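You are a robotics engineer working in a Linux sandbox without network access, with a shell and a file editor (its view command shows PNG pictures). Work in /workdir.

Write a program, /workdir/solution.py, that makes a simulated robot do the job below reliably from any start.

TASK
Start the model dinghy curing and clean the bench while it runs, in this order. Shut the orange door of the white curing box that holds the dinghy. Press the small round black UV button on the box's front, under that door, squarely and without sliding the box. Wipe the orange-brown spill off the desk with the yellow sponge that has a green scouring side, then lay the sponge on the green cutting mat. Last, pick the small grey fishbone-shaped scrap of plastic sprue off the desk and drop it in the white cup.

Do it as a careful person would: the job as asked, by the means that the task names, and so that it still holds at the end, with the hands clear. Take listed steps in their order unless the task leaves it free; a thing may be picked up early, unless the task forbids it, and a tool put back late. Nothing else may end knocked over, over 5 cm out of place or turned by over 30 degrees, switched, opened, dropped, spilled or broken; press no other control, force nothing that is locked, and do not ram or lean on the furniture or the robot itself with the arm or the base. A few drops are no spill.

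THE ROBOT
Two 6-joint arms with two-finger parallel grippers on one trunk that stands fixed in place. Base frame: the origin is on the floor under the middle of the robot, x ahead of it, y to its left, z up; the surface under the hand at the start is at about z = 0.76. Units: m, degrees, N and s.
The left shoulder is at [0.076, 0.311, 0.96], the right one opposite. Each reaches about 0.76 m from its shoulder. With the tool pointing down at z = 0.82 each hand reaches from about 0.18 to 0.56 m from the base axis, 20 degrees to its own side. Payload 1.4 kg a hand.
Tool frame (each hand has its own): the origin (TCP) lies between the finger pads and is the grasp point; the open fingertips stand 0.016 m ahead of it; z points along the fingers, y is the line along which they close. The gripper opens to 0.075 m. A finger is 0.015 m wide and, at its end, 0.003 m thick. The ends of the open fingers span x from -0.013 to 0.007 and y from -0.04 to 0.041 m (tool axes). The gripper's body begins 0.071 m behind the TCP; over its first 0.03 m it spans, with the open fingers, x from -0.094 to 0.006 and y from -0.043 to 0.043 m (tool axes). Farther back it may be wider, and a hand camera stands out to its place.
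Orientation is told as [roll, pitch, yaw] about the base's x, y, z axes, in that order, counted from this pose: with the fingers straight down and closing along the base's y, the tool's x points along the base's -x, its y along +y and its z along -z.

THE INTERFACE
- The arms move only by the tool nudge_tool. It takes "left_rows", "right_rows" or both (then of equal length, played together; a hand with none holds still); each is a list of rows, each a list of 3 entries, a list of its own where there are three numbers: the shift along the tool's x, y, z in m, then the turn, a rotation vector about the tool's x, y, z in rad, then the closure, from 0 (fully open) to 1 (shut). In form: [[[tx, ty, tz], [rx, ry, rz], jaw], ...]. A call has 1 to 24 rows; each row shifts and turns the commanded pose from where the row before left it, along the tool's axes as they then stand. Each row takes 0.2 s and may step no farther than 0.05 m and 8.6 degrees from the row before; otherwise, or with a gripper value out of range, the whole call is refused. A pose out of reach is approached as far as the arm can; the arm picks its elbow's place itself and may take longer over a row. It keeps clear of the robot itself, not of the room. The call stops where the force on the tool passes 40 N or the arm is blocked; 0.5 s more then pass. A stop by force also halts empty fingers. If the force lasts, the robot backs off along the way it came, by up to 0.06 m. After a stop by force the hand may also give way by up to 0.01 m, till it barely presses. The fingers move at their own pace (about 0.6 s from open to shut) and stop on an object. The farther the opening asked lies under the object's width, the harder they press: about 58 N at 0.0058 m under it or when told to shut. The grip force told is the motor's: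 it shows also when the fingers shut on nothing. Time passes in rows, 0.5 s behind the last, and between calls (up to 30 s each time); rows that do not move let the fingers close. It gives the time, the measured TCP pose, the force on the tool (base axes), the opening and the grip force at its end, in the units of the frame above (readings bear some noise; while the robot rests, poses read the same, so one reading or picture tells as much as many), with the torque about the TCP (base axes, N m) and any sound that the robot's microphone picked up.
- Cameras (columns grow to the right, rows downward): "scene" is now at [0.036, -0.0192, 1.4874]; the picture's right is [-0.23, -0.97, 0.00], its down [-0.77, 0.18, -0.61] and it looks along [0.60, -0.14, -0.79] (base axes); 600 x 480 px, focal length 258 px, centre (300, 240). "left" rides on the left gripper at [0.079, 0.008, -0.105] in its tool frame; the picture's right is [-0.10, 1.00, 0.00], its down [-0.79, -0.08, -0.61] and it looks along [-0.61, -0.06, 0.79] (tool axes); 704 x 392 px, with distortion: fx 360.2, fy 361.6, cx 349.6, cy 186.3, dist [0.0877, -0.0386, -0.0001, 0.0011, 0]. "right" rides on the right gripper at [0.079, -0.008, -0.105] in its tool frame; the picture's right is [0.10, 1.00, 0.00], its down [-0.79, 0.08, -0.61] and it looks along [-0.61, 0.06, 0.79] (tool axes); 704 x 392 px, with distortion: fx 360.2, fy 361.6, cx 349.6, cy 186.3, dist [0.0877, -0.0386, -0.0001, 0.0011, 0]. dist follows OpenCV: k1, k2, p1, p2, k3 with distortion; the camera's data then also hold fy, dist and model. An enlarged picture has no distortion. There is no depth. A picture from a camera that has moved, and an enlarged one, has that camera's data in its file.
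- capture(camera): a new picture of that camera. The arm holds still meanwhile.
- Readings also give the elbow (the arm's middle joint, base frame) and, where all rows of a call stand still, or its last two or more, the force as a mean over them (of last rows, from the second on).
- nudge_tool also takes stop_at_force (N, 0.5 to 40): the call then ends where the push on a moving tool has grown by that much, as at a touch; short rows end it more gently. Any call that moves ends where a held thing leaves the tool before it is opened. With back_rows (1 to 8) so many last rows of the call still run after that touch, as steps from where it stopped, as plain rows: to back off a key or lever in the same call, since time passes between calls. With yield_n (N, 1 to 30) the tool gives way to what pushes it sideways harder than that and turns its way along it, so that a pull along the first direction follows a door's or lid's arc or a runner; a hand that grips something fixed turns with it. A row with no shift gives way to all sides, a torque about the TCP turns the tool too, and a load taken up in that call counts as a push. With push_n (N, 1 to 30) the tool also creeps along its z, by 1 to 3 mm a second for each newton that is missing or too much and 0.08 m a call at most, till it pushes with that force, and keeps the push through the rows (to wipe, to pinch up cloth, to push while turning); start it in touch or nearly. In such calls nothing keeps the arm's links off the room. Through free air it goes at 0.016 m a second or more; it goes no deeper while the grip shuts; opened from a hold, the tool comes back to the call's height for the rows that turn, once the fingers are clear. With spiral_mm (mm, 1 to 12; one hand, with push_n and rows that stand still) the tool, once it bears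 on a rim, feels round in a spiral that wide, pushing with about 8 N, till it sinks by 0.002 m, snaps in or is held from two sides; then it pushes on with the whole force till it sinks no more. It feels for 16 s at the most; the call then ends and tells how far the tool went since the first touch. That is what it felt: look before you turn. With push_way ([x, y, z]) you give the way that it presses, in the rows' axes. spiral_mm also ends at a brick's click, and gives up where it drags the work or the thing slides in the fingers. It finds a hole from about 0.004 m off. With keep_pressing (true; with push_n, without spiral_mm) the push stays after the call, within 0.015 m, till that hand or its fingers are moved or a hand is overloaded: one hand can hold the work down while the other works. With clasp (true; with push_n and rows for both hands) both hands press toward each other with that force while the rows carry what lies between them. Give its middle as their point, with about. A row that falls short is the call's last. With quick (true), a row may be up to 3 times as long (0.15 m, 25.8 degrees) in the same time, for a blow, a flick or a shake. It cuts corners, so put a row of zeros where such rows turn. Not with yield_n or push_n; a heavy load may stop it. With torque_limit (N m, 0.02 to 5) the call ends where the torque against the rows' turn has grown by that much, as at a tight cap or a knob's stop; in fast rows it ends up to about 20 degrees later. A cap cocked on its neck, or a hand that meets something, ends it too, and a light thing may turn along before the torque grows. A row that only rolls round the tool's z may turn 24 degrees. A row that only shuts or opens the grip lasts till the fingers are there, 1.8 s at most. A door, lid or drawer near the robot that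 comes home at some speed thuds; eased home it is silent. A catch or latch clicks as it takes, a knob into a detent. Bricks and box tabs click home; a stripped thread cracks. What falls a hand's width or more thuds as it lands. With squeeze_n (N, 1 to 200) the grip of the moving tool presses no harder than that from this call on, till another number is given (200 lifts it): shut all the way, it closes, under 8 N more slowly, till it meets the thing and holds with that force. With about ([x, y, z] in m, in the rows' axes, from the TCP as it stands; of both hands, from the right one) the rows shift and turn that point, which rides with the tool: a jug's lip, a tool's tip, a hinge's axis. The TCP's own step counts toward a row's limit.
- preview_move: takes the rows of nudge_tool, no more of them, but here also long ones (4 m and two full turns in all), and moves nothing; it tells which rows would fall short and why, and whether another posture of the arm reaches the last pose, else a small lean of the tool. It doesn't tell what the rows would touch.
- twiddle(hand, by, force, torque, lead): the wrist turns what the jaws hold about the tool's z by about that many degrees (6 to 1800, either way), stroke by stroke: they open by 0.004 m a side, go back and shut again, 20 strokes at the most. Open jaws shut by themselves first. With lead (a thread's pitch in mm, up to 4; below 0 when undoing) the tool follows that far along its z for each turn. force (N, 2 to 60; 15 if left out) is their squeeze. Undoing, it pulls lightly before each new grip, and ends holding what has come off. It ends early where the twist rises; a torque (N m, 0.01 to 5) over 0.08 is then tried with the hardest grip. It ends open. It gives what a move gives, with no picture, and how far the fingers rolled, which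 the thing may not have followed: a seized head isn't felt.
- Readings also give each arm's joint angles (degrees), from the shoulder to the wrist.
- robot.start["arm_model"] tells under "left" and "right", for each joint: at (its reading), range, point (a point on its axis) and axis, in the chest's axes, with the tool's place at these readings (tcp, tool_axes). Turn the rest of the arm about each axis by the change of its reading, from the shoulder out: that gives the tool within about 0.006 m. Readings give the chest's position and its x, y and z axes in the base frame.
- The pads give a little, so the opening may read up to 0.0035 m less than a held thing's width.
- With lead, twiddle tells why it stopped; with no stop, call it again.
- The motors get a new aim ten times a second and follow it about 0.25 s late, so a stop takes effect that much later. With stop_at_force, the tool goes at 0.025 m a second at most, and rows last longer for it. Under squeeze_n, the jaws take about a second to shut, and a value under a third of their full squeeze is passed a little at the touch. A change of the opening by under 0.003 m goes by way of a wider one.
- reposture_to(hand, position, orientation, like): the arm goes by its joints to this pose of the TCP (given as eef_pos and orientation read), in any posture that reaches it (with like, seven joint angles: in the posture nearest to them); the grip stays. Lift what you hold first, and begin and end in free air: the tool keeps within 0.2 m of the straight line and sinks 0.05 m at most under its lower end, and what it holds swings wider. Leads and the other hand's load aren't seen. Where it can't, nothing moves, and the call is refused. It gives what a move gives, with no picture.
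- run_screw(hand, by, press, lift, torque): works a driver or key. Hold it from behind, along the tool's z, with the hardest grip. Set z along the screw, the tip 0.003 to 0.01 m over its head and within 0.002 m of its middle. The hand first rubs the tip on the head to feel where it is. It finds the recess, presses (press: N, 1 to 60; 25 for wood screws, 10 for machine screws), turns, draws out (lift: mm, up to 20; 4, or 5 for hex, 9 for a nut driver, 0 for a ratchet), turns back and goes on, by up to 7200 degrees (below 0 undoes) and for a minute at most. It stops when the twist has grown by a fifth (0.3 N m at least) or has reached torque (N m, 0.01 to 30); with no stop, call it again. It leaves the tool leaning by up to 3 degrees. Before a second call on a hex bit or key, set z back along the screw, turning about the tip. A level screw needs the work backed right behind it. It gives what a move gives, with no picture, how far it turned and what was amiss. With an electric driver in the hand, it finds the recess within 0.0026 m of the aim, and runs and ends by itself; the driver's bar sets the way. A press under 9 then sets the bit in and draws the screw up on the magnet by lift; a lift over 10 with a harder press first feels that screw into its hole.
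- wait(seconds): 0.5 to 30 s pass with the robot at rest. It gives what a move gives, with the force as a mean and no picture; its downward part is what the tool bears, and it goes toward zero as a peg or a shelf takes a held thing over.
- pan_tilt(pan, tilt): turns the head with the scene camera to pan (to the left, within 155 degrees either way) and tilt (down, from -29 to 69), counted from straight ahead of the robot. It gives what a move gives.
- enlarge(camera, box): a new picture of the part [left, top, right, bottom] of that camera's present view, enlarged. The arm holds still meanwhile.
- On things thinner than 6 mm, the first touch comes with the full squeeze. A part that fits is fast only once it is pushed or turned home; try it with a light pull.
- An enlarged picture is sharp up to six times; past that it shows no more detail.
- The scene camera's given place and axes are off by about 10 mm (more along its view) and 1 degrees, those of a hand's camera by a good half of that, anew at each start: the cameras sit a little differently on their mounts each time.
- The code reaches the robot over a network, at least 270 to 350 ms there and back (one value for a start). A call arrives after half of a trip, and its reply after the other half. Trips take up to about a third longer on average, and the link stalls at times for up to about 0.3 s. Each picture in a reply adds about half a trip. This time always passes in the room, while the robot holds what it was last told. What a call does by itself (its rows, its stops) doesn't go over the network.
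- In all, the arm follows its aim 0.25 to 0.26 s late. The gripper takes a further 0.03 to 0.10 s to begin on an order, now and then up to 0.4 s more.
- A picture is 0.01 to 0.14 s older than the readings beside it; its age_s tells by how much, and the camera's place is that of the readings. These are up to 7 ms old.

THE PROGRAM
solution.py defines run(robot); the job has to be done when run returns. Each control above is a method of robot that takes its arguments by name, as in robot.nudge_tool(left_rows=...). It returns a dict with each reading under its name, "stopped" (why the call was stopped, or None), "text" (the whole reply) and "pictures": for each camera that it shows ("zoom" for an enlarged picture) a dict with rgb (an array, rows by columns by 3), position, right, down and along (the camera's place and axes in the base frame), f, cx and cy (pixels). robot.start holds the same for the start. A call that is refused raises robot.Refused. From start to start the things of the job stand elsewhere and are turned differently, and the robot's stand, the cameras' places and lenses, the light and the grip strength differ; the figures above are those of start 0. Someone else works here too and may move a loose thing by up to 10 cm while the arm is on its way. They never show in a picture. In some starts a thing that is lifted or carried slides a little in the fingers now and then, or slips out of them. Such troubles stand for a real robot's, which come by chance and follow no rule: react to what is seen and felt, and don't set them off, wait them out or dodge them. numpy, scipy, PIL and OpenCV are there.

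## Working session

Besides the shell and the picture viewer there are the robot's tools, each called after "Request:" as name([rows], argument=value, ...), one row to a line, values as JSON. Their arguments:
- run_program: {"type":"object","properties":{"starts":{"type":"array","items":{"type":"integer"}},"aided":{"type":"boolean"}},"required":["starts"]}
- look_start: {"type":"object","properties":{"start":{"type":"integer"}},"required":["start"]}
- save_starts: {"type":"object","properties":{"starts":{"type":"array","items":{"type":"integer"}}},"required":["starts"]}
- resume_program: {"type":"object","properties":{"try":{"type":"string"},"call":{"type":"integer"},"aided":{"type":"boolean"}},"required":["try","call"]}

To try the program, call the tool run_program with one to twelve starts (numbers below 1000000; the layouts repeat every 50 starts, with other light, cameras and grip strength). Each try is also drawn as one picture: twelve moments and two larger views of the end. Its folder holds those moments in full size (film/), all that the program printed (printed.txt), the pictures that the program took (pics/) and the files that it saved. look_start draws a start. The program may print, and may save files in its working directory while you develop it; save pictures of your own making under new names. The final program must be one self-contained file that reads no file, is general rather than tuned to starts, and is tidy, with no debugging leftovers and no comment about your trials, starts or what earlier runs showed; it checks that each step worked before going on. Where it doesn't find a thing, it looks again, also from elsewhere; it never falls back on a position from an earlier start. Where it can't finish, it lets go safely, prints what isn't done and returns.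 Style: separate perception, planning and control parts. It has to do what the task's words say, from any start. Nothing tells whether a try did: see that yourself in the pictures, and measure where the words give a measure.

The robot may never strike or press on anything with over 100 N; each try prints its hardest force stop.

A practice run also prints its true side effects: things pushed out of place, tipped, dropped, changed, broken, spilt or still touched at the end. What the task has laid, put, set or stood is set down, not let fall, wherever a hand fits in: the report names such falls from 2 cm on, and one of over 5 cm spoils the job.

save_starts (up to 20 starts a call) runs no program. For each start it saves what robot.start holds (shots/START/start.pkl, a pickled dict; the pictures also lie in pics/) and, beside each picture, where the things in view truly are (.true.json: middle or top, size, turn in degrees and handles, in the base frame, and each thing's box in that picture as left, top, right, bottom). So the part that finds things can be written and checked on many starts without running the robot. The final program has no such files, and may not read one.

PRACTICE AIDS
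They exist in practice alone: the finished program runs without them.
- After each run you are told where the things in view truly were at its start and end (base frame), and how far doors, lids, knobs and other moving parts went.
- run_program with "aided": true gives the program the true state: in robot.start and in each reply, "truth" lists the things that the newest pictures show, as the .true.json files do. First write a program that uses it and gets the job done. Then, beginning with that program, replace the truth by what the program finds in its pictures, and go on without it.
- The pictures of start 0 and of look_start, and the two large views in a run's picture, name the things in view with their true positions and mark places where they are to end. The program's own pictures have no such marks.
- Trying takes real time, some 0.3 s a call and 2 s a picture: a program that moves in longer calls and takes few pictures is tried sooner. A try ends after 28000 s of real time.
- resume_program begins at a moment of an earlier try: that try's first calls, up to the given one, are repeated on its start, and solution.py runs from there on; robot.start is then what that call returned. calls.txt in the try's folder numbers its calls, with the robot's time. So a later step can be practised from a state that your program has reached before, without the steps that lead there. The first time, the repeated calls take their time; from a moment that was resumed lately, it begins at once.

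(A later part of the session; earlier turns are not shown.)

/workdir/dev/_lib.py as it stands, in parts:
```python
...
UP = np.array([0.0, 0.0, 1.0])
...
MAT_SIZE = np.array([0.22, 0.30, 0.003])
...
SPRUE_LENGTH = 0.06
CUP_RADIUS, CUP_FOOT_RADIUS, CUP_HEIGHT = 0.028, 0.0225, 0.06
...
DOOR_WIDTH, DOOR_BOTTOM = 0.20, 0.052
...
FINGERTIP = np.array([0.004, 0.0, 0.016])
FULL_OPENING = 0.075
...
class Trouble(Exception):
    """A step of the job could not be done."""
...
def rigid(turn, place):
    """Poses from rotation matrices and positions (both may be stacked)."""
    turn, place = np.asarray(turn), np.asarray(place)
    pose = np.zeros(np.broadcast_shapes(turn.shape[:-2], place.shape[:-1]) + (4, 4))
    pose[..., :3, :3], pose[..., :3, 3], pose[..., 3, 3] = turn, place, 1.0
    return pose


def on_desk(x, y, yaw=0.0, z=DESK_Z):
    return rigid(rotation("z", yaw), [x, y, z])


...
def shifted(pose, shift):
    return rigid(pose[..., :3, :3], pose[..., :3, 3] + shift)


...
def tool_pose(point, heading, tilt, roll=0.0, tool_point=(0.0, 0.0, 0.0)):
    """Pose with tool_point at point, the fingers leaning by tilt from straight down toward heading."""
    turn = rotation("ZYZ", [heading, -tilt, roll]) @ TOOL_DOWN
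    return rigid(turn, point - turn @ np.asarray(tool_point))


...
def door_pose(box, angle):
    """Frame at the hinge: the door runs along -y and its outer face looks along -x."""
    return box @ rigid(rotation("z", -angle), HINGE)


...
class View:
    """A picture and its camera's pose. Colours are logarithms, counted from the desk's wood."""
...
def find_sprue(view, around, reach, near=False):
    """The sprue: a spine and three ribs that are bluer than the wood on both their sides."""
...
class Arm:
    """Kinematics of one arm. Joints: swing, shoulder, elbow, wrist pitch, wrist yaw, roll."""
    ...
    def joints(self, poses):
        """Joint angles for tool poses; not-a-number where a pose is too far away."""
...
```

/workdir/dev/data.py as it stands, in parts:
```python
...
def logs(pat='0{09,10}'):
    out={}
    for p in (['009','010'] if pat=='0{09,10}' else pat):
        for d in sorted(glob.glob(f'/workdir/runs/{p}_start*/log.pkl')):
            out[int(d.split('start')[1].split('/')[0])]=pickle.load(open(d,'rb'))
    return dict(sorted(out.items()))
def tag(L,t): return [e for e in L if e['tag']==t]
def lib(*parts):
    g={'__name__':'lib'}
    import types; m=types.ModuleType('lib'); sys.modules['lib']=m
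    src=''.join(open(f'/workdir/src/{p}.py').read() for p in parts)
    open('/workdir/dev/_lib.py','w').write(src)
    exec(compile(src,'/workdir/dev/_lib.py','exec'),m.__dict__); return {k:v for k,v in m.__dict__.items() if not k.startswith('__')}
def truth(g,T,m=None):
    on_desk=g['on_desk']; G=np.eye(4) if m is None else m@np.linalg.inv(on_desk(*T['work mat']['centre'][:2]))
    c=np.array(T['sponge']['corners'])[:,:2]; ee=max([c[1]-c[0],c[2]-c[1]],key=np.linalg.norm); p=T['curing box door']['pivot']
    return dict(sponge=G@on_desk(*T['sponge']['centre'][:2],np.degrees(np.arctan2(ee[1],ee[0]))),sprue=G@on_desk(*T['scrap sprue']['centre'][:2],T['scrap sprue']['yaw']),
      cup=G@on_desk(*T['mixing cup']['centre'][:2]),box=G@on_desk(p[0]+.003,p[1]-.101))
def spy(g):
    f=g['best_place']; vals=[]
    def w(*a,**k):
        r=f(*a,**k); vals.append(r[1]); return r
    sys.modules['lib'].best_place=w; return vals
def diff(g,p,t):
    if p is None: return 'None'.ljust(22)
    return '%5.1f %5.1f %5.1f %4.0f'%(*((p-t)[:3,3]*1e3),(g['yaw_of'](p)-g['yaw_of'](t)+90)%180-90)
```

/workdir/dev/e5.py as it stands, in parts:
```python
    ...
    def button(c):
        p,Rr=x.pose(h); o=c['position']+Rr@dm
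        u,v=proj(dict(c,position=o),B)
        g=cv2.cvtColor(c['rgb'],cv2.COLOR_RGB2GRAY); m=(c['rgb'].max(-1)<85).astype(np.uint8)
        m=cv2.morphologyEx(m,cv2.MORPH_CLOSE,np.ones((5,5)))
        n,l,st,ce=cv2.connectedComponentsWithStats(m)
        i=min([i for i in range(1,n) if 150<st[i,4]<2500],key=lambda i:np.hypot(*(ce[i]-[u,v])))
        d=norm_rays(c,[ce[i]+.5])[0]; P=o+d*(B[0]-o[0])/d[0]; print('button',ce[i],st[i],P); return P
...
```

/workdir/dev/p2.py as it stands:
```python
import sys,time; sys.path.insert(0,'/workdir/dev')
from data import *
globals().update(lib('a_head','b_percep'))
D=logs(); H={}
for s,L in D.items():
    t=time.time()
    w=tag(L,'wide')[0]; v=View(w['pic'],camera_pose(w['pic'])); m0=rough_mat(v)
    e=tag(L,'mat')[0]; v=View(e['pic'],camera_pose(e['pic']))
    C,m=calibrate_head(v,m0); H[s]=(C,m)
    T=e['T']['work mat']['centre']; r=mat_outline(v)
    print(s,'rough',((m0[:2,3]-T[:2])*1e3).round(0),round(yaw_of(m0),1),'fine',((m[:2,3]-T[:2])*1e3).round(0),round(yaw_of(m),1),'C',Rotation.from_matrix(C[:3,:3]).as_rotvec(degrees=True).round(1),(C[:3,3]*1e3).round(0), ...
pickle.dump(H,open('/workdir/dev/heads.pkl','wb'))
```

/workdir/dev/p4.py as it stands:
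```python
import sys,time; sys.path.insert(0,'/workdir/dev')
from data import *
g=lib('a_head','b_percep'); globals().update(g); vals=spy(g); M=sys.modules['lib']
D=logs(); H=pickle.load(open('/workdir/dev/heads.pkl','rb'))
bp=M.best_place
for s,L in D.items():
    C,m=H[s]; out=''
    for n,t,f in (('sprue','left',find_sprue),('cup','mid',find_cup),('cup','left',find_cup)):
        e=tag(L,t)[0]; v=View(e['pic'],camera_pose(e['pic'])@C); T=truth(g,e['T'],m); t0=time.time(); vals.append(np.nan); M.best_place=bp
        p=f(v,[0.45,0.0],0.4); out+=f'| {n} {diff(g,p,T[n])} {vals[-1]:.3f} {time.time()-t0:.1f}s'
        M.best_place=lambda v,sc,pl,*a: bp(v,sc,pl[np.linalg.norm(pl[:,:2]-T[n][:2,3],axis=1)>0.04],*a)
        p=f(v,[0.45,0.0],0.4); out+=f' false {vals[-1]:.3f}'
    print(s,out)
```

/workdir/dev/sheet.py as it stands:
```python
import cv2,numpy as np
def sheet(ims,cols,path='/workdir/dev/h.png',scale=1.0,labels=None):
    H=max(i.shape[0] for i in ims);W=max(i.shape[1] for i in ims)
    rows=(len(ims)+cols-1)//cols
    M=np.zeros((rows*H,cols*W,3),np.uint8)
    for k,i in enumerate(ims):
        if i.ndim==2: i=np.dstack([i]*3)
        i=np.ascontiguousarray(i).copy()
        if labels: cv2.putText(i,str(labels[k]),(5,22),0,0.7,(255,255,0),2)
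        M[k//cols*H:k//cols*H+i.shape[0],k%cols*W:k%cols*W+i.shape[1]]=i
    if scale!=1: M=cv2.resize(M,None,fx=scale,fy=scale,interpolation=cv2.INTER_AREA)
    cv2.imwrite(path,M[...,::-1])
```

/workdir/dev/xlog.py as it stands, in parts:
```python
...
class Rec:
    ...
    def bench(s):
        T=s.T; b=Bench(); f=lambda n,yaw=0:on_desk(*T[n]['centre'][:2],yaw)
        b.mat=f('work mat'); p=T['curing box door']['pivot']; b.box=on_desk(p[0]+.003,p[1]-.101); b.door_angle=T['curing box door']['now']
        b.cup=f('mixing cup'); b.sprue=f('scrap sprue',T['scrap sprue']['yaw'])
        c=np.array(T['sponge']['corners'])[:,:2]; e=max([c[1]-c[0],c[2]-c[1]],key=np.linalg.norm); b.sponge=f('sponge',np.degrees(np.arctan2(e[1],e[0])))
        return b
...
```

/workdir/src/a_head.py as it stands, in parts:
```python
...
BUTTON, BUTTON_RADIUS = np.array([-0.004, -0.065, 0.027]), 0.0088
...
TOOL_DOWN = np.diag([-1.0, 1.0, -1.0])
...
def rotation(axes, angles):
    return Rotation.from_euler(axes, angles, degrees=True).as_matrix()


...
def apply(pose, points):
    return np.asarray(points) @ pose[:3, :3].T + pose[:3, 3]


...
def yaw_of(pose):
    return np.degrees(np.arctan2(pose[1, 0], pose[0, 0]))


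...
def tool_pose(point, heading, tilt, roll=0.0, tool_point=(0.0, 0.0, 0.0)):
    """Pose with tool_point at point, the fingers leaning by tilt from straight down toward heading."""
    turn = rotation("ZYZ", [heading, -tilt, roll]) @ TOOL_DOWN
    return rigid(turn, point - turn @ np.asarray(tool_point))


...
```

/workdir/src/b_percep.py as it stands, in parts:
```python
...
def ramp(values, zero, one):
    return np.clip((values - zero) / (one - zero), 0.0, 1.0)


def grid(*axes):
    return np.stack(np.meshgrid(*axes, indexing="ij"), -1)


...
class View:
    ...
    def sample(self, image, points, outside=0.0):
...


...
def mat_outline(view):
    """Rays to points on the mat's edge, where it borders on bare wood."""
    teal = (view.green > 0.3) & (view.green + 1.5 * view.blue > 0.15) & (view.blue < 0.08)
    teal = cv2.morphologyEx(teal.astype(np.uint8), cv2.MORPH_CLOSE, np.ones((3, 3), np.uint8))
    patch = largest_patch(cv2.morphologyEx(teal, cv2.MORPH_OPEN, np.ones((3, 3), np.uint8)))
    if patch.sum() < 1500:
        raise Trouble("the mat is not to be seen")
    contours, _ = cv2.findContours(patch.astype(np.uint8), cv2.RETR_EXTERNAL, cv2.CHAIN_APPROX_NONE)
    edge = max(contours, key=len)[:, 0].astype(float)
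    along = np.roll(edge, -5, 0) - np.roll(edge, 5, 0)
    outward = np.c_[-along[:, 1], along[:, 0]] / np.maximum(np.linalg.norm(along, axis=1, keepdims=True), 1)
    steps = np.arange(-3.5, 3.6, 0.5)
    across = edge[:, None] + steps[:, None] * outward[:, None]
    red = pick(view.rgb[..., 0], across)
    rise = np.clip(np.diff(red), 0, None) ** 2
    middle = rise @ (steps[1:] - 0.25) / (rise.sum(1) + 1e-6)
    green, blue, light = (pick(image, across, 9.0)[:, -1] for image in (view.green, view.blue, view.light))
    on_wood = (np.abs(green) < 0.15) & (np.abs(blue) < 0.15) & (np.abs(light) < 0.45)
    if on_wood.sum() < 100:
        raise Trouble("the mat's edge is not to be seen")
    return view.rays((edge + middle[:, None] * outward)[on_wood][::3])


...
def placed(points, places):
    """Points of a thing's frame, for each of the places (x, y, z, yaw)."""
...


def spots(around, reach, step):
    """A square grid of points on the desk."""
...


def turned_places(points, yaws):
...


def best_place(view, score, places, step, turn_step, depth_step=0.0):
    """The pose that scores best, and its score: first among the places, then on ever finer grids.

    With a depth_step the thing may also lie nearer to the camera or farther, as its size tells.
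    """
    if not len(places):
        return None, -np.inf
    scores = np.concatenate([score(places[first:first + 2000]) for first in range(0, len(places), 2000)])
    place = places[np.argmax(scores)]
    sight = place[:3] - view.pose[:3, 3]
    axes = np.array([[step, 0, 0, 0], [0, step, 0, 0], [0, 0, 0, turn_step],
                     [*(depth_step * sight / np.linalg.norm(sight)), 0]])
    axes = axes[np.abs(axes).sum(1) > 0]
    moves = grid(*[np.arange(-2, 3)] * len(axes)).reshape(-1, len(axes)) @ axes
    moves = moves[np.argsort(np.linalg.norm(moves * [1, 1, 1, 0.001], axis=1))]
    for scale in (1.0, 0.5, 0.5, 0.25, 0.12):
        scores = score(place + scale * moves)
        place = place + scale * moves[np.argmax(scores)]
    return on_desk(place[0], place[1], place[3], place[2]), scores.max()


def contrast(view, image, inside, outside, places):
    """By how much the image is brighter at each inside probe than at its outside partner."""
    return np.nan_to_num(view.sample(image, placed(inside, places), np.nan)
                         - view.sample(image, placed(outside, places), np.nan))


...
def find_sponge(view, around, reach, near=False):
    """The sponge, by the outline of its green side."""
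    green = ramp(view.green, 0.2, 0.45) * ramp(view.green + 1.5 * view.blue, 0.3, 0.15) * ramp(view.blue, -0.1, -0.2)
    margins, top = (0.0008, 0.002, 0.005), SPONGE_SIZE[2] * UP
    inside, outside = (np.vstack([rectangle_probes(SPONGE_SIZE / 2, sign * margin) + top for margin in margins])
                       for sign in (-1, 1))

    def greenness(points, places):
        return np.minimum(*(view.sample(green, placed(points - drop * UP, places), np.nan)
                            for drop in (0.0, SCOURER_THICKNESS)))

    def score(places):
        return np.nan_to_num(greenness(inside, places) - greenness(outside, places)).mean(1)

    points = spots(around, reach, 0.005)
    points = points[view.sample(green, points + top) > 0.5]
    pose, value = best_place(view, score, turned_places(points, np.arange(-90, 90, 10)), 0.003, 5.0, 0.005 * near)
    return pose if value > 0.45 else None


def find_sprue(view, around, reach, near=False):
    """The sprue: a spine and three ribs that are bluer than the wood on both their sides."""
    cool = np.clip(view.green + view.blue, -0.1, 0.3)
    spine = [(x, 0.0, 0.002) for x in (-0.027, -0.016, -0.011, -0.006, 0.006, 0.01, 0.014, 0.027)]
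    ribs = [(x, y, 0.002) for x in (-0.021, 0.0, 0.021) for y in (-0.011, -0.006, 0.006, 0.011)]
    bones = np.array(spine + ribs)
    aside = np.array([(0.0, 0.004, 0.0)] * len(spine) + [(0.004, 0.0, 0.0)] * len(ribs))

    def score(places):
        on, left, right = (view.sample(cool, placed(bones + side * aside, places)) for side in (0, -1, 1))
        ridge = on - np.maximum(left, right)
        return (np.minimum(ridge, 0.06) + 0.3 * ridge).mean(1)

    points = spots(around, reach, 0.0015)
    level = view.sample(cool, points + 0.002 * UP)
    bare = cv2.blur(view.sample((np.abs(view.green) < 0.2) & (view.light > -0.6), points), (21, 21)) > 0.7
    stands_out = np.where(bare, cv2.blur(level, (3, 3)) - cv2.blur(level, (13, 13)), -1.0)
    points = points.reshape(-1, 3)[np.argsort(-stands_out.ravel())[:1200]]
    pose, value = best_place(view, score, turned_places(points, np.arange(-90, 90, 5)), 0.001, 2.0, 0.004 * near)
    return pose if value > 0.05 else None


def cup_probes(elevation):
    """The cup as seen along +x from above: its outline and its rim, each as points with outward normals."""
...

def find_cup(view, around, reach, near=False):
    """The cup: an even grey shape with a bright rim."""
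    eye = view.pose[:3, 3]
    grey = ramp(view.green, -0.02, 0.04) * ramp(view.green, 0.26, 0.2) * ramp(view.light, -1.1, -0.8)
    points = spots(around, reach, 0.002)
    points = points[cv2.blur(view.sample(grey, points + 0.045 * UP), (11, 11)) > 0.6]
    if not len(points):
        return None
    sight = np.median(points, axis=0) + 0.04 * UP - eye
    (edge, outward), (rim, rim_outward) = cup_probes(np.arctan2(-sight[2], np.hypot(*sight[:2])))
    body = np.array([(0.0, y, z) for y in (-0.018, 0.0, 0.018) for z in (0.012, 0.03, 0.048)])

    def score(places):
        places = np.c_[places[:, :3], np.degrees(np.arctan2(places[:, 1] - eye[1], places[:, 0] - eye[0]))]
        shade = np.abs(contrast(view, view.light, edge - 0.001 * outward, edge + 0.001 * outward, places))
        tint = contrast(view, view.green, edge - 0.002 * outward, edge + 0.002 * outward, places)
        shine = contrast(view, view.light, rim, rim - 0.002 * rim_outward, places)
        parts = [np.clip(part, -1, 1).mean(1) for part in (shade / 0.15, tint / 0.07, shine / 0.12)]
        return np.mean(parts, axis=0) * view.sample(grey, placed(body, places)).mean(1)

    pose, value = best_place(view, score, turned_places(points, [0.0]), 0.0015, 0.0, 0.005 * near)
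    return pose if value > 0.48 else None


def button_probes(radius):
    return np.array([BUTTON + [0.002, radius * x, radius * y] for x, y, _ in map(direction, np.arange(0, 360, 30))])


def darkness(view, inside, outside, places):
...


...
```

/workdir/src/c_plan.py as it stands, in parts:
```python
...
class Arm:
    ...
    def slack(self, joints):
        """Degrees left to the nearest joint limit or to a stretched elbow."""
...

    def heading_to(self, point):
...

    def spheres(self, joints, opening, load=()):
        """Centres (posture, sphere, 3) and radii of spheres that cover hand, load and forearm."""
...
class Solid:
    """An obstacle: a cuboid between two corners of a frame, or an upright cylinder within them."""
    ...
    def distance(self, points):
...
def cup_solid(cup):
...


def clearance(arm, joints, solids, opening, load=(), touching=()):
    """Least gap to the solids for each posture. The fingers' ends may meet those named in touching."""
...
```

```bash
cd /workdir; python3 - <<'E'
s=open('/workdir/src/b_percep.py').read()
s=s.replace("(view.green > 0.3) & (view.green + 1.5 * view.blue > 0.15) & (view.blue < 0.08)","(view.green > 0.3) & (view.green + 2.8 * view.blue > 0.0) & (view.blue < 0.08)")
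s=s.replace("green = ramp(view.green, 0.2, 0.45) * ramp(view.green + 1.5 * view.blue, 0.3, 0.15) * ramp(view.blue, -0.1, -0.2)","green = ramp(view.green, 0.15, 0.4) * ramp(view.green + 2.8 * view.blue, 0.05, -0.1)")
a=s.index("def best_place"); b=s.index("def contrast")
s=s[:a]+'''def best_place(view, score, places, step, turn_step, near=False):
    """The pose that scores best, and its score: first among the places, then on ever finer grids.

    From near by a thing's size tells its distance, so its height is left free.
    """
    if not len(places):
        return None, -np.inf
    scores = np.concatenate([score(places[first:first + 2000]) for first in range(0, len(places), 2000)])
    place = places[np.argmax(scores)]
    sight = (place[:3] - view.pose[:3, 3]) / np.linalg.norm(place[:3] - view.pose[:3, 3])
    axes = [view.pose[:3, 0], np.cross(sight, view.pose[:3, 0]), 3 * sight] if near else np.eye(3)[:2]
    axes = [[*(step * axis), 0.0] for axis in axes] + [[0.0, 0.0, 0.0, turn_step]] * (turn_step > 0)
    counts = grid(*[np.arange(-2, 3)] * len(axes)).reshape(-1, len(axes))
    moves = counts[np.argsort(np.abs(counts).sum(1))] @ axes
    for scale in (1.0, 1.0, 0.5, 0.5, 0.25, 0.12):
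        scores = score(place + scale * moves)
        place = place + scale * moves[np.argmax(scores)]
    return on_desk(place[0], place[1], place[3], place[2]), scores.max()


'''+s[b:]
s=s.replace("0.003, 5.0, 0.005 * near)","0.002, 4.0, near)").replace("0.001, 2.0, 0.004 * near)","0.001, 2.0, near)").replace("0.0015, 0.0, 0.005 * near)","0.0015, 0.0, near)")
s=s.replace("return pose if value > 0.05 else None","return pose if value > (0.035 if near else 0.05) else None")
a=s.index("def find_cup"); b=s.index("def button_probes")
s=s[:a]+'''def find_cup(view, around, reach, near=False):
    """The cup: an even grey shape whose rim, seen from above, is a bright ring."""
    eye = view.pose[:3, 3]
    grey = ramp(view.green, -0.06, 0.03) * ramp(view.green + view.blue, 0.34, 0.24) * ramp(view.light, -1.4, -1.0)
    tone = np.where(view.green + view.blue < 0.3, view.green, -0.1)
    points = spots(around, reach, 0.002)
    points = points[cv2.blur(view.sample(grey, points + 0.045 * UP), (11, 11)) > 0.6]
    if not len(points):
        return None
    sight = np.median(points, axis=0) + 0.04 * UP - eye
    elevation = np.arctan2(-sight[2], np.hypot(*sight[:2]))
    (edge, outward), (rim, rim_outward) = cup_probes(elevation)
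    body = np.array([(0.0, y, z) for y in (-0.018, 0.0, 0.018) for z in (0.012, 0.03, 0.048)])

    def score(places):
        places = np.c_[places[:, :3], np.degrees(np.arctan2(places[:, 1] - eye[1], places[:, 0] - eye[0]))]
        shade = np.abs(contrast(view, view.light, edge - 0.001 * outward, edge + 0.001 * outward, places))
        tint = contrast(view, tone, edge - 0.002 * outward, edge + 0.002 * outward, places)
        shine = contrast(view, view.light, rim, rim - 0.002 * rim_outward, places)
        parts = [np.clip(part, -1, 1).mean(1) for part in (shade / 0.15, tint / 0.07, shine / 0.12)]
        weights = [1.0, 1.0, ramp(elevation, 0.2, 0.7)]
        return np.average(parts, axis=0, weights=weights) * view.sample(grey, placed(body, places)).mean(1)

    pose, value = best_place(view, score, turned_places(points, [0.0]), 0.0015, 0.0, near)
    return pose if value > (0.4 if near else 0.5) else None


'''+s[b:]
open('/workdir/src/b_percep.py','w').write(s)
E
python3 dev/p2.py >/dev/null; python3 dev/p7.py | cut -c1-14,70-; python3 dev/p4.py | awk -F'|' '{print $3}' | awk '{printf "%s/%s ", $(NF-3), $NF}'
```

```text
50 | 0.4 | 0.3    |spo  -5.8  14.0  -1.5    0 0.97|cup  -7.5  18.5  -3.7    0 0.66
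51 | 0.4 | 0.5    |spo  -1.6   4.9   4.2   -0 0.96|spr   0.7   7.7   3.2    1 0.10|cup  -2.1   3.1   2.7   -1 0.70
52 | 0.3 | 0.3    |spo  -7.4   7.5   2.1   -0 0.74|spr -13.5   4.4   0.6    0 0.11|cup  -6.6  13.3  -3.8   -0 0.50
53 | 0.4 | 0.3    |spo   2.1   0.4   4.1    0 0.96|cup   2.2   5.9  -0.5   -0 0.78
54 | 0.3 | 0.6    |spo  -3.1   5.6   1.6   -0 0.98|cup   4.6  17.8  -3.9    0 0.86
55 | 0.3 | 0.6    |spo   1.2  -1.1  -2.1    0 0.80|spr   2.4   3.1  -4.4    0 0.09|cup   0.4  -6.3  -7.6   -0 0.82
56 | 0.4 | 0.4    |spo  -6.4  10.1  -1.6   -1 0.94|spr -12.5  13.1   0.5   -1 0.12|cup  -6.9  15.1  -2.5    1 0.75
57 | 0.3 | 0.9    |spo   2.3   2.1   1.3   -1 0.75|cup   4.7   6.1   0.9   -0 0.66
58 | 0.5 | 0.3    |spo  -3.3  -0.1   5.2   -0 0.94|spr   1.3   3.8   0.9   -1 0.10|cup   3.5   2.2   2.7    0 0.44
59 | 0.4 | 0.4    |spo  -2.6   4.8   3.1   -0 0.91|spr   3.0  31.5  -7.7  -90 0.04|cup  -3.8   9.1  -1.6    0 0.73
60 | 0.4 | 0.7    |spo  -2.4   3.7   0.6    0 0.87|cup  -1.9   8.9  -1.8    0 0.67
61 | 0.2 | 0.6    |spo   0.7   5.5   0.4    0 0.98|spr  -5.8   5.9  -0.9    1 0.11|cup  -1.0   5.0  -2.0   -0 0.80
62 | 0.4 | 0.2    |spo  -1.5   5.0   3.3    1 0.88|cup   2.4  11.5   1.8    1 0.71
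63 | 0.2 | 0.5    |spo  -2.0   7.0   2.6   -0 0.91|cup  -1.4   8.9   0.3    1 0.74
64 | 0.5 | 0.6    |spo  -1.2   7.5  -1.3   -1 0.90|spr  -6.4   5.9   1.2   -0 0.11|cup   0.2   7.3  -0.1    0 0.77
65 | 0.4 | 0.3    |spo  -3.4   4.8   1.5   -0 0.95|cup   1.1   3.3  -5.6    1 0.67
0.835/0.341 0.762/0.332 0.767/0.333 0.761/0.311 0.828/0.321 0.817/0.321 0.838/0.357 0.883/0.342 0.733/0.409 0.754/0.414 0.700/0.366 0.852/0.304 0.889/0.388 0.824/0.313 0.848/0.360 0.787/0.362 
```

```bash
cd /workdir; cat > dev/p10.py <<'E'
import sys,time; sys.path.insert(0,'/workdir/dev')
from data import *
g=lib('a_head','b_percep','c_plan'); globals().update(g); vals=spy(g)
D=logs(); H=pickle.load(open('/workdir/dev/heads.pkl','rb')); A=pickle.load(open('/workdir/dev/arms.pkl','rb')); N=Arm(1)
s=59;L=D[s];C,m=H[s];arm=Arm(1,*A[s][:2]); e=tag(L,'sprue')[0]; v=View(e['pic'],arm.pose(N.joints(e['read']))@A[s][2]); T=truth(g,e['T'],m)
for r in (0.01,0.015,0.02,0.04):
    p=find_sprue(v,T['sprue'][:3,3],r,True); print(r,diff(g,p,T['sprue']),vals[-1])
P=spots(T['sprue'][:3,3],0.06,0.0003)
sheet([np.dstack([v.sample(v.rgb[...,k],P) for k in range(3)]).astype(np.uint8),np.clip(128+v.sample(v.green+v.blue,P)*500,0,255).astype(np.uint8),np.clip(200+v.sample(v.light,P)*150,0,255).astype(np.uint8)],3)
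E
python3 dev/p10.py
```

```text
0.01  -3.2  -4.8   1.3    1 0.07026873
0.015 -10.5  10.9  -1.2   -0 0.099097066
0.02 -10.4  10.7  -1.2   -0 0.09912853
0.04   3.0  31.5  -7.7  -90 0.03736099
```

View /workdir/dev/h.png

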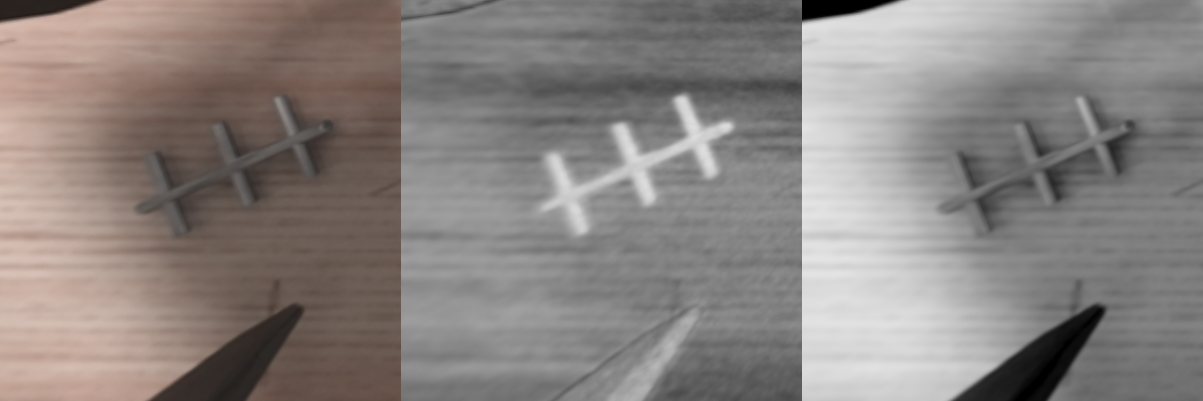

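```bash
cd /workdir; python3 - <<'E'
s=open('/workdir/src/b_percep.py').read()
s=s.replace("return pose if value > (0.035 if near else 0.05) else None","return pose if value > 0.05 else None")
s=s.replace("    bare = cv2.blur(view.sample((np.abs(view.green) < 0.2) & (view.light > -0.6), points), (21, 21)) > 0.7\n",
"    wood = (np.abs(view.green) < 0.2) & (view.light > (-1.5 if near else -0.6))\n    bare = cv2.blur(view.sample(wood, points), (21, 21)) > 0.7\n")
s+='''

def find_button(view, box):
    """The box's pose as it appears from near by, going by its button alone."""
    def score(places):
        return np.mean([darkness(view, button_probes(BUTTON_RADIUS - margin), button_probes(BUTTON_RADIUS + margin),
                                 places) for margin in (0.0005, 0.0015, 0.003)], axis=0)

    offsets = np.arange(-0.026, 0.0261, 0.001)
    points = apply(box, grid([0.0], offsets, offsets).reshape(-1, 3))
    pose, value = best_place(view, score, turned_places(points, [yaw_of(box)]), 0.001, 0.0, near=True)
    return pose if value > 0.5 else None


def spill_strength(view, points):
    """How much browner than the wood the desk is at the points; 1 for the full spill."""
    return view.sample(np.where(view.green > -0.45, -(view.blue + view.green / 2) / 0.6, 0.0)
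                       * (view.green < 0.5 * -view.blue - 0.0) * (view.light > -0.8), points)
'''
open('/workdir/src/b_percep.py','w').write(s)

s=open('/workdir/src/a_head.py').read()
s=s.replace('''    turn = rotation("ZYZ", [heading, -tilt, roll]) @ TOOL_DOWN
''','''    angles = np.stack(np.broadcast_arrays(heading, np.negative(tilt), roll), -1)
    turn = rotation("ZYZ", angles.reshape(-1, 3)).reshape(angles.shape + (3,)) @ TOOL_DOWN
''')
open('/workdir/src/a_head.py','w').write(s)
E
cat > dev/lay.py <<'E'
import json,numpy as np
def layouts(g):
    out={}
    on_desk=g['on_desk']
    for s in range(40):
        T={}
        for cam in ('left','right','scene'):
            import glob
            for f in glob.glob(f'/workdir/shots/{s}/pics/*{cam}*.true.json'):
                j=json.load(open(f)); j=j if isinstance(j,list) else j.get('things',j)
                for t in j:
                    if 'centre' in t: T[t['name']]=t
        try:
            b=g['Bench'](); mc=T['work mat']['centre']; b.mat=on_desk(*mc[:2]); b.box=on_desk(mc[0]+.2,mc[1]+.4); b.door_angle=50.
            b.cup=on_desk(*T['mixing cup']['centre'][:2]); b.sprue=on_desk(*T['scrap sprue']['centre'][:2],T['scrap sprue']['yaw'])
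            c=np.array(T['sponge']['corners'])[:,:2]; e=max([c[1]-c[0],c[2]-c[1]],key=np.linalg.norm); b.sponge=on_desk(*T['sponge']['centre'][:2],np.degrees(np.arctan2(e[1],e[0])))
            a=np.radians(np.arange(0,360,10)); b.spill=np.vstack([np.c_[mc[0]-.11+r*.04*np.cos(a),mc[1]+.36+r*.047*np.sin(a),0*a+.76] for r in (.3,.65,1)])
            out[s]=b
        except KeyError as e: print(s,'missing',e)
    return out
E
python3 - <<'E'
import sys; sys.path.insert(0,'dev')
from data import *
from lay import layouts
g=lib('a_head','b_percep','c_plan'); globals().update(g)
B=layouts(g)
for s,b in B.items():
    bt=apply(b.box,BUTTON); r=lambda p,sd: np.hypot(p[0,3]-.06,p[1,3]-.3*sd)
    print(s,'cup-btn',((b.cup[:2,3]-bt[:2])*1e3).round(0),'rL %.2f rR %.2f'%(r(b.cup,1),r(b.cup,-1)),'sprue rL %.2f dfront %.2f'%(r(b.sprue,1),b.box[0,3]-b.sprue[0,3]),'d spill %.3f'%np.linalg.norm(b.spill[:,:2]-b.sprue[:2,3],axis=1).min(),'cup-spill %.3f'%np.linalg.norm(b.spill[:,:2]-b.cup[:2,3],axis=1).min(),end=' | ' if s%2==0 else '\n')
E
```

```text
0 cup-btn [-63. -92.] rL 0.66 rR 0.63 sprue rL 0.48 dfront 0.19 d spill 0.096 cup-spill 0.228 | 1 cup-btn [-247. -124.] rL 0.47 rR 0.51 sprue rL 0.27 dfront 0.37 d spill 0.059 cup-spill 0.114
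2 cup-btn [-143.    6.] rL 0.48 rR 0.60 sprue rL 0.24 dfront 0.35 d spill 0.098 cup-spill 0.124 | 3 cup-btn [-135. -104.] rL 0.54 rR 0.54 sprue rL 0.41 dfront 0.20 d spill 0.077 cup-spill 0.172
4 cup-btn [ -42. -226.] rL 0.69 rR 0.57 sprue rL 0.45 dfront 0.15 d spill 0.160 cup-spill 0.321 | 5 cup-btn [ -48. -154.] rL 0.66 rR 0.66 sprue rL 0.38 dfront 0.26 d spill 0.060 cup-spill 0.272
6 cup-btn [-44. -64.] rL 0.60 rR 0.64 sprue rL 0.27 dfront 0.32 d spill 0.082 cup-spill 0.236 | 7 cup-btn [ -41. -154.] rL 0.64 rR 0.53 sprue rL 0.39 dfront 0.22 d spill 0.054 cup-spill 0.278
8 cup-btn [-79. -31.] rL 0.58 rR 0.70 sprue rL 0.33 dfront 0.31 d spill 0.086 cup-spill 0.194 | 9 cup-btn [-188.  -76.] rL 0.48 rR 0.52 sprue rL 0.38 dfront 0.22 d spill 0.097 cup-spill 0.112
10 cup-btn [-198.  -56.] rL 0.49 rR 0.49 sprue rL 0.48 dfront 0.13 d spill 0.175 cup-spill 0.093 | 11 cup-btn [ -91. -137.] rL 0.63 rR 0.54 sprue rL 0.32 dfront 0.28 d spill 0.089 cup-spill 0.227
12 cup-btn [ -19. -197.] rL 0.65 rR 0.56 sprue rL 0.38 dfront 0.18 d spill 0.111 cup-spill 0.320 | 13 cup-btn [-176. -140.] rL 0.50 rR 0.52 sprue rL 0.43 dfront 0.16 d spill 0.147 cup-spill 0.166
14 cup-btn [ -42. -206.] rL 0.68 rR 0.58 sprue rL 0.36 dfront 0.23 d spill 0.107 cup-spill 0.308 | 15 cup-btn [-166.  -64.] rL 0.47 rR 0.57 sprue rL 0.46 dfront 0.13 d spill 0.167 cup-spill 0.124
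16 cup-btn [ -43. -145.] rL 0.67 rR 0.58 sprue rL 0.44 dfront 0.20 d spill 0.071 cup-spill 0.271 | 17 cup-btn [ -32. -190.] rL 0.61 rR 0.57 sprue rL 0.18 dfront 0.37 d spill 0.064 cup-spill 0.306
18 cup-btn [-77. -55.] rL 0.55 rR 0.65 sprue rL 0.29 dfront 0.30 d spill 0.082 cup-spill 0.202 | 19 cup-btn [-184.   -9.] rL 0.45 rR 0.56 sprue rL 0.45 dfront 0.15 d spill 0.145 cup-spill 0.086
20 cup-btn [ -66. -101.] rL 0.60 rR 0.60 sprue rL 0.26 dfront 0.33 d spill 0.091 cup-spill 0.230 | 21 cup-btn [-82. -57.] rL 0.61 rR 0.65 sprue rL 0.51 dfront 0.14 d spill 0.150 cup-spill 0.198
22 cup-btn [ -23. -140.] rL 0.61 rR 0.58 sprue rL 0.21 dfront 0.34 d spill 0.064 cup-spill 0.286 | 23 cup-btn [ -26. -131.] rL 0.62 rR 0.65 sprue rL 0.43 dfront 0.16 d spill 0.151 cup-spill 0.279
24 cup-btn [  -8. -171.] rL 0.70 rR 0.69 sprue rL 0.38 dfront 0.26 d spill 0.102 cup-spill 0.315 | 25 cup-btn [-54.  -5.] rL 0.62 rR 0.71 sprue rL 0.47 dfront 0.17 d spill 0.134 cup-spill 0.214
26 cup-btn [-107.  -13.] rL 0.50 rR 0.55 sprue rL 0.35 dfront 0.22 d spill 0.085 cup-spill 0.162 | 27 cup-btn [-183.   -9.] rL 0.48 rR 0.53 sprue rL 0.42 dfront 0.18 d spill 0.143 cup-spill 0.087
28 cup-btn [-64. -99.] rL 0.58 rR 0.63 sprue rL 0.39 dfront 0.20 d spill 0.086 cup-spill 0.230 | 29 cup-btn [-101. -113.] rL 0.57 rR 0.57 sprue rL 0.42 dfront 0.19 d spill 0.085 cup-spill 0.205
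30 cup-btn [ -11. -203.] rL 0.66 rR 0.56 sprue rL 0.36 dfront 0.20 d spill 0.090 cup-spill 0.330 | 31 cup-btn [-184.  -30.] rL 0.46 rR 0.55 sprue rL 0.25 dfront 0.35 d spill 0.069 cup-spill 0.093
32 cup-btn [ -25. -177.] rL 0.67 rR 0.61 sprue rL 0.44 dfront 0.16 d spill 0.139 cup-spill 0.304 | 33 cup-btn [-114.  -68.] rL 0.56 rR 0.65 sprue rL 0.36 dfront 0.28 d spill 0.064 cup-spill 0.172
34 cup-btn [-133.  -35.] rL 0.46 rR 0.55 sprue rL 0.38 dfront 0.16 d spill 0.144 cup-spill 0.142 | 35 cup-btn [-87. -57.] rL 0.56 rR 0.61 sprue rL 0.34 dfront 0.27 d spill 0.053 cup-spill 0.193
36 cup-btn [-221.  -86.] rL 0.50 rR 0.52 sprue rL 0.45 dfront 0.19 d spill 0.118 cup-spill 0.096 | 37 cup-btn [ -46. -175.] rL 0.65 rR 0.59 sprue rL 0.33 dfront 0.27 d spill 0.052 cup-spill 0.285
38 cup-btn [-24. -95.] rL 0.63 rR 0.64 sprue rL 0.25 dfront 0.35 d spill 0.076 cup-spill 0.266 | 39 cup-btn [-52. -31.] rL 0.60 rR 0.62 sprue rL 0.28 dfront 0.33 d spill 0.075 cup-spill 0.220
```

```bash
cd /workdir; cat >> src/c_plan.py <<'E'


def room(arm, ways, solids, opening, load=(), touching=()):
    """For each way (a row of poses), the least room to spare: gap to the solids, or reach in hand."""
    joints = arm.joints(ways.reshape(-1, 4, 4))
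    spare = np.minimum(clearance(arm, joints, solids, opening, load, touching), 0.002 * arm.slack(joints))
    return spare.reshape(ways.shape[:-2]).min(-1)


def drawn_back(pose, distance, aside=0.0):
    """The pose moved back along its fingers, and aside toward its camera."""
    return pose @ rigid(np.eye(3), [aside, 0.0, -distance])


def approach(grasp):
    """Poses to look from, first from farther and then from near by, and the grasp itself."""
    return np.stack([drawn_back(grasp, 0.07, 0.015), drawn_back(grasp, 0.04, 0.004), grasp], -3)


def options(*axes):
    return grid(*axes).reshape(-1, len(axes)).T


# ---- Door and button ----------------------------------------------------------

def door_push_pose(box, angle):
    """Shut fingertips on the outer face of the door, between hinge and handle."""
    point = apply(door_pose(box, angle), [-0.004, -0.13, 0.14])
    return tool_pose(point, yaw_of(box) - 10.0 - 0.3 * angle, 55.0, tool_point=FINGERTIP)


def door_way(box, start, end, step):
    count = int(np.ceil(abs(start - end) / step)) + 1
    return np.array([door_push_pose(box, angle) for angle in np.linspace(start, end, max(count, 2))])


def press_pose(box, roll, gap):
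    """Shut fingertips that far in front of the button, the fingers as level as the desk allows."""
    return tool_pose(apply(box, BUTTON - [gap, 0.0, 0.0]), yaw_of(box), 68.0, roll, tool_point=FINGERTIP)


def press_way(box, roll):
    return np.array([shifted(press_pose(box, roll, gap), rise * UP)
                     for gap, rise in ((0.06, 0.02), (0.045, 0.0), (0.025, 0.0), (0.0, 0.0))])


def plan_press(arm, bench):
    """The roll of the hand that leaves most room for the press, and that room."""
    solids = bench.solids(without=("box", "door", "handle", "desk"))
    spare = {roll: room(arm, press_way(bench.box, roll), solids, 0.0) for roll in (90.0, -90.0)}
    roll = max(spare, key=lambda roll: min(spare[roll], 0.02))
    return roll, spare[roll]


# ---- The cup ------------------------------------------------------------------

CUP_GRIP_HEIGHT, CUP_LIFT = 0.044, 0.008


def cup_gap(centres, radii, places):
    """Gap between spheres and a cup at each of the places."""
    return (cup_solid(np.eye(4)).distance(centres.reshape(-1, 3) - places[:, None]).reshape(len(places), -1, len(radii))
            - radii).min((1, 2))


def cup_gap_to_start(arm, bench, places):
    """Room that a cup at each of the places leaves for shutting the door and pressing the button."""
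    edge = np.array([apply(door_pose(bench.box, angle), [0.0, -reach, DOOR_BOTTOM])
                     for angle in np.arange(0.0, bench.door_angle + 3.0, 3.0)
                     for reach in np.linspace(0.02, DOOR_WIDTH, 10)])
    presses = [cup_gap(*arm.spheres(arm.joints(press_way(bench.box, roll)), 0.0), places) for roll in (90.0, -90.0)]
    return np.minimum(cup_gap(edge, np.array([0.003]), places), np.max(presses, axis=0))


def flat_gap(bench, points):
    """Distance along the desk from points to the flat things: mat, sprue and spill."""
    mat = Solid("mat", bench.mat, MAT_SIZE * [-0.5, -0.5, 0], MAT_SIZE * [0.5, 0.5, 1])
    gaps = [mat.distance(points)]
    if bench.sprue is not None:
        gaps.append(np.linalg.norm(points - bench.sprue[:3, 3], axis=-1) - SPRUE_LENGTH / 2)
    if len(bench.spill):
        gaps.append(np.linalg.norm(points[..., None, :] - bench.spill[::4], axis=-1).min(-1))
    return np.min(gaps, axis=0)


def free_cup_places(bench):
    """Places on bare desk between the robot, the mat and the box where the cup may stand for a while."""
    places = spots(bench.cup[:3, 3], 0.24, 0.015).reshape(-1, 3)
    nearest = bench.mat[0, 3] - MAT_SIZE[0] / 2 + 0.02
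    inside = ((places[:, 0] > nearest) & (places[:, 0] < bench.box[0, 3]) & (places[:, 1] < bench.box[1, 3] + 0.06)
              & (flat_gap(bench, places) > CUP_RADIUS + 0.005))
    gaps = [solid.distance(places + 0.03 * UP) for solid in bench.solids(without=("desk", "cup"))]
    return places[inside & (np.min(gaps, axis=0) > CUP_RADIUS + 0.03)]


def plan_cup_move(arms, bench, places):
    """The arm, grasp and place for carrying the cup straight and low to one of the places."""
    start, solids = bench.cup[:3, 3], bench.solids(without=("cup",))
    parts = np.linspace(0.0, 1.0, 9)[:, None]
    tracks = start + parts * (places - start)[:, None]
    gaps = np.min([solid.distance(tracks + height * UP) for solid in solids[1:] for height in (0.02, 0.06)], axis=0)
    gaps = np.minimum(gaps - CUP_RADIUS, flat_gap(bench, tracks) - CUP_FOOT_RADIUS + 0.01)
    needed = np.minimum(0.012, np.minimum(gaps[:, :1], gaps[:, -1:]) - 0.002 + 0.2 * np.minimum(
        np.linalg.norm(tracks - start, axis=-1), np.linalg.norm(tracks - places[:, None], axis=-1)))
    costs = 0.04 * np.linalg.norm(places - start, axis=1) + np.maximum(needed - gaps, 0.0).max(1)
    headings, tilts = options(np.arange(0.0, 360.0, 10.0), [0.0, 12.0, 24.0, 34.0, 43.0, 50.0])
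    grasps = tool_pose(start + CUP_GRIP_HEIGHT * UP, headings, tilts)
    best, best_merit = None, -np.inf
    for arm in arms:
        picking = np.minimum(room(arm, approach(grasps), solids, FULL_OPENING), 0.018) - 2e-5 * tilts
        chosen = np.argsort(-picking)[:25]
        for index in np.argsort(costs)[:25]:
            ways = np.concatenate([shifted(grasps[chosen, None], tracks[index, 2:-1:2] - start),
                                   approach(shifted(grasps[chosen], places[index] - start))], 1)
            spare = np.minimum(picking[chosen], room(arm, ways, solids, FULL_OPENING))
            merit = spare.max() - costs[index] - 0.002 * (arm is not arms[0])
            if merit > best_merit and spare.max() > 0.002:
                best, best_merit = (arm, grasps[chosen[np.argmax(spare)]], places[index], spare.max(), costs[index]), merit
    if best is None:
        raise Trouble("there is no room to move the cup")
    return best


# ---- The sprue ----------------------------------------------------------------

SPRUE_GRIP, SPRUE_OPENING = np.array([0.0105, 0.0, 0.0]), 0.036


def sprue_load(held):
    return [(*apply(held, [x, 0.0, 0.002]), 0.013) for x in (-0.02, 0.0, 0.02)]


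def drop_ways(cup, held, headings, tilts):
    """Tool poses that slide the held sprue end first into the cup's mouth."""
    mouth = cup[:3, 3] + CUP_HEIGHT * UP
    low_end = np.sign(held[0, 0])
    poses = [tool_pose(mouth + rise * UP, headings, tilts, tool_point=apply(held, [low_end * along, 0.0, 0.002]))
             for rise, along in ((0.03, 0.03), (0.008, 0.03), (0.0, 0.005))]
    return np.stack(poses, -3)


def plan_drop(arm, bench, held):
    """The way into the cup, with the sprue hanging as steeply as there is room for, and that room."""
    headings, tilts = options(arm.heading_to(bench.cup[:3, 3]) + np.arange(-60.0, 61.0, 10.0), np.arange(45.0, 81.0, 5.0))
    ways = drop_ways(bench.cup, held, headings, tilts)
    steepness = np.degrees(np.arcsin(np.abs((ways[:, 0] @ held)[:, 2, 0])))
    spare = room(arm, ways, bench.solids(without=("cup",)), SPRUE_OPENING)
    spare = np.where(steepness > 44.0, np.minimum(spare, 0.02), -1.0)
    best = np.argmax(spare + 4e-4 * np.minimum(steepness, 62.0) - 2e-5 * np.abs(headings - np.median(headings)))
    return ways[best], spare[best], steepness[best]


def plan_sprue_grasp(arm, bench):
    """Grasp on the spine between two ribs, with the longer part toward the hand's camera."""
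    ends, tilts = options([0.0, 180.0], [0.0, 8.0, 16.0, 24.0])
    grasps = np.array([bench.sprue @ on_desk(0, 0, end, z=0.0) @ tool_pose(SPRUE_GRIP, 0.0, tilt, tool_point=FINGERTIP)
                       for end, tilt in zip(ends, tilts)])
    spare = room(arm, approach(grasps), bench.solids(), SPRUE_OPENING, touching=("desk",))
    best = np.argmax(np.minimum(spare, 0.018) - 3e-4 * tilts)
    return grasps[best], spare[best], tilts[best]
E
cat > dev/p11.py <<'E'
import sys,time,copy; sys.path.insert(0,'/workdir/dev')
from data import *
from lay import layouts
g=lib('a_head','b_percep','c_plan'); globals().update(g)
B=layouts(g); L,R=Arm(1),Arm(-1)
for s,b in B.items():
    t0=time.time(); gap=cup_gap_to_start(L,b,b.cup[None,:3,3])[0]; out='%2d gap %4.0f '%(s,gap*1e3)
    out+='door %3.0f '%(room(L,door_way(b.box,62,0,5),b.solids(('door',))[:1]+[x for x in b.solids() if x.name in('cup','sponge')],0)*1e3)
    home=b.cup.copy()
    if gap<0.015:
        P=free_cup_places(b); P=P[cup_gap_to_start(L,b,P)>0.025]
        try:
            arm,gr,pl,sp,co=plan_cup_move([L,R],b,P)
            out+='move %s n%d d %s head %4.0f tilt %2.0f spare %2.0f cost %.1f '%('L' if arm is L else 'R',len(P),((pl-b.cup[:3,3])[:2]*1e3).round(0),np.degrees(np.arctan2(-gr[1,0],-gr[0,0])),np.degrees(np.arccos(-gr[2,2])),sp*1e3,co*1e3)
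            b.cup=on_desk(*pl[:2])
        except Trouble as e: out+=str(e)
    b.door_angle=0; r,sp=plan_press(L,b); out+='| press %3.0f %2.0f '%(r,sp*1e3)
    if gap<0.015:
        try:
            arm,gr,pl,sp,co=plan_cup_move([L,R],b,home[None,:3,3]); out+='back %s %2.0f'%('L' if arm is L else 'R',sp*1e3)
        except Trouble as e: out+=str(e)
    b.cup=home; b.sponge=None
    gr,sp,tl=plan_sprue_grasp(L,b); w,sp2,st=plan_drop(L,b,np.linalg.inv(gr)@b.sprue)
    print(out,'| sprue %2.0f t%2.0f drop %2.0f steep %2.0f'%(sp*1e3,tl,sp2*1e3,st),'%.1fs'%(time.time()-t0))
E
python3 dev/p11.py
```

```text
 0 gap   11 door  25 move R n78 d [ 15. -15.] head   50 tilt 50 spare 17 cost 0.8 | press  90 20 back R 17 | sprue 25 t 8 drop 20 steep 57 0.3s
 1 gap   37 door  39 | press  90 37  | sprue 34 t 0 drop 20 steep 65 0.0s
 2 gap  -27 door  54 move R n47 d [  75. -150.] head   90 tilt 50 spare 12 cost 6.7 | press  90 23 back L 17 | sprue 19 t 0 drop 20 steep 65 0.3s
 3 gap   -8 door  54 move L n101 d [-60. -45.] head   -0 tilt 24 spare 18 cost 3.0 | press  90 23 back L 18 | sprue 34 t 0 drop 20 steep 65 0.3s
 4 gap  113 door  54 | press  90 38  | sprue 24 t 8 drop 20 steep 57 0.0s
 5 gap   52 door  39 | press  90 22  | sprue 34 t 0 drop 20 steep 65 0.0s
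 6 gap    4 door  54 move R n73 d [  0. -30.] head   40 tilt 43 spare 17 cost 1.2 | press  90 22 back R 17 | sprue 34 t 0 drop 17 steep 70 0.3s
 7 gap   57 door  64 | press  90 29  | sprue 34 t 0 drop 20 steep 65 0.0s
 8 gap  -11 door  39 there is no room to move the cup| press  90 -0 back L 17 | sprue 34 t 0 drop 20 steep 65 0.3s
 9 gap   -8 door  54 move L n79 d [-45.  30.] head   40 tilt 12 spare 18 cost 2.2 | press  90 27 back L 18 | sprue 34 t 0 drop 20 steep 65 0.4s
10 gap   -3 door  48 move L n76 d [-45.   0.] head -150 tilt nan spare 18 cost 1.8 | press  90 29 back L 18 | sprue 24 t16 drop 20 steep 49 0.4s
11 gap   14 door  48 move L n86 d [  0. -15.] head  -50 tilt 43 spare 16 cost 0.6 | press  90 22 back L 17 | sprue 34 t 0 drop 20 steep 65 0.4s
12 gap  102 door  70 | press  90 36  | sprue 18 t 0 drop 20 steep 65 0.0s
13 gap   11 door  58 move R n72 d [105.   0.] head   30 tilt 34 spare 17 cost 4.2 | press  90 27 back L 17 | sprue 25 t 0 drop 20 steep 65 0.4s
14 gap   96 door  54 | press  90 20  | sprue 34 t 0 drop 20 steep 65 0.0s
15 gap   -8 door  58 move L n78 d [-75.   0.] head   -0 tilt 12 spare 18 cost 3.0 | press  90 26 back L 18 | sprue 22 t16 drop 20 steep 49 0.4s
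16 gap   50 door  48 | press  90 25  | sprue 33 t 0 drop 20 steep 65 0.0s
17 gap   89 door  74 | press  90 36  | sprue 34 t 0 drop 20 steep 65 0.0s
18 gap    4 door  58 move L n65 d [ 15. -75.] head   -0 tilt 34 spare 17 cost 3.1 | press  90 26 back R 17 | sprue 34 t 0 drop 20 steep 65 0.4s
19 gap  -17 door  54 move L n58 d [-45. -30.] head   40 tilt 34 spare 17 cost 2.2 | press  90 25 back L 18 | sprue 16 t 8 drop 20 steep 57 0.3s
20 gap   10 door  54 move L n81 d [ 15. -15.] head  -30 tilt 43 spare 17 cost 0.8 | press  90 28 back L 17 | sprue 34 t 0 drop 20 steep 65 0.3s
21 gap    1 door  34 move R n68 d [ 30. -60.] head   40 tilt 50 spare 17 cost 2.7 | press  90 28 back R 17 | sprue 26 t16 drop 20 steep 49 0.3s
22 gap   63 door  70 | press  90 36  | sprue 34 t 0 drop 20 steep 65 0.0s
23 gap   56 door  58 | press  90 44  | sprue 32 t 8 drop 20 steep 57 0.0s
24 gap   93 door  39 | press  90 46  | sprue 34 t 0 drop 17 steep 70 0.0s
25 gap  -24 door  34 there is no room to move the cup| press  90 -24 back L 15 | sprue 33 t 0 drop 12 steep 70 0.3s
26 gap  -21 door  64 move R n57 d [ 60. -75.] head   90 tilt 50 spare 17 cost 3.8 | press  90 25 back L 17 | sprue 34 t 0 drop 20 steep 65 0.3s
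27 gap  -18 door  48 move L n71 d [-60. -15.] head   40 tilt 34 spare 17 cost 2.5 | press  90 27 back L 18 | sprue 29 t 0 drop 20 steep 65 0.3s
28 gap   11 door  58 move L n73 d [ 15. -15.] head   -0 tilt 34 spare 17 cost 0.8 | press  90 29 back L 17 | sprue 34 t 0 drop 20 steep 65 0.3s
29 gap   -6 door  54 move L n65 d [ 30. -30.] head  -50 tilt 43 spare 17 cost 1.7 | press  90 29 back L 17 | sprue 30 t 0 drop 20 steep 65 0.3s
30 gap  112 door  70 | press  90 24  | sprue 34 t 0 drop 20 steep 65 0.0s
31 gap    0 door  54 move L n80 d [-60.   0.] head  -70 tilt  0 spare 18 cost 2.4 | press  90 32 back L 18 | sprue 34 t 0 drop 20 steep 65 0.3s
32 gap   84 door  54 | press  90 33  | sprue 32 t 8 drop 20 steep 57 0.0s
33 gap   -8 door  39 move L n51 d [ 60. -60.] head  -20 tilt 43 spare 16 cost 3.4 | press  90 31 back L 17 | sprue 34 t 0 drop 20 steep 65 0.3s
34 gap    1 door  70 move L n73 d [-90. -90.] head -130 tilt  0 spare 18 cost 5.1 | press  90 21 back L 18 | sprue 17 t 0 drop 20 steep 65 0.3s
35 gap   -2 door  54 move R n62 d [ 45. -30.] head   50 tilt 43 spare 17 cost 2.2 | press  90 22 back R 17 | sprue 34 t 0 drop 20 steep 65 0.3s
36 gap    7 door  34 move L n64 d [-15.  60.] head   20 tilt 12 spare 18 cost 2.5 | press  90 27 back R 18 | sprue 27 t 0 drop 20 steep 65 0.3s
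37 gap   68 door  54 | press  90 38  | sprue 34 t 0 drop 20 steep 65 0.0s
38 gap   31 door  54 | press  90 36  | sprue 34 t 0 drop 20 steep 65 0.0s
39 gap  -11 door  48 move R n62 d [ 15. -60.] head   30 tilt 43 spare 17 cost 2.5 | press  90 33 back R 17 | sprue 34 t 0 drop 15 steep 70 0.3s/workdir/dev/p11.py:14: RuntimeWarning: invalid value encountered in arccos
  out+='move %s n%d d %s head %4.0f tilt %2.0f spare %2.0f cost %.1f '%('L' if arm is L else 'R',len(P),((pl-b.cup[:3,3])[:2]*1e3).round(0),np.degrees(np.arctan2(-gr[1,0],-gr[0,0])),np.degrees(np.arccos(-gr[2,2])),sp*1e3,co*1e3)
```

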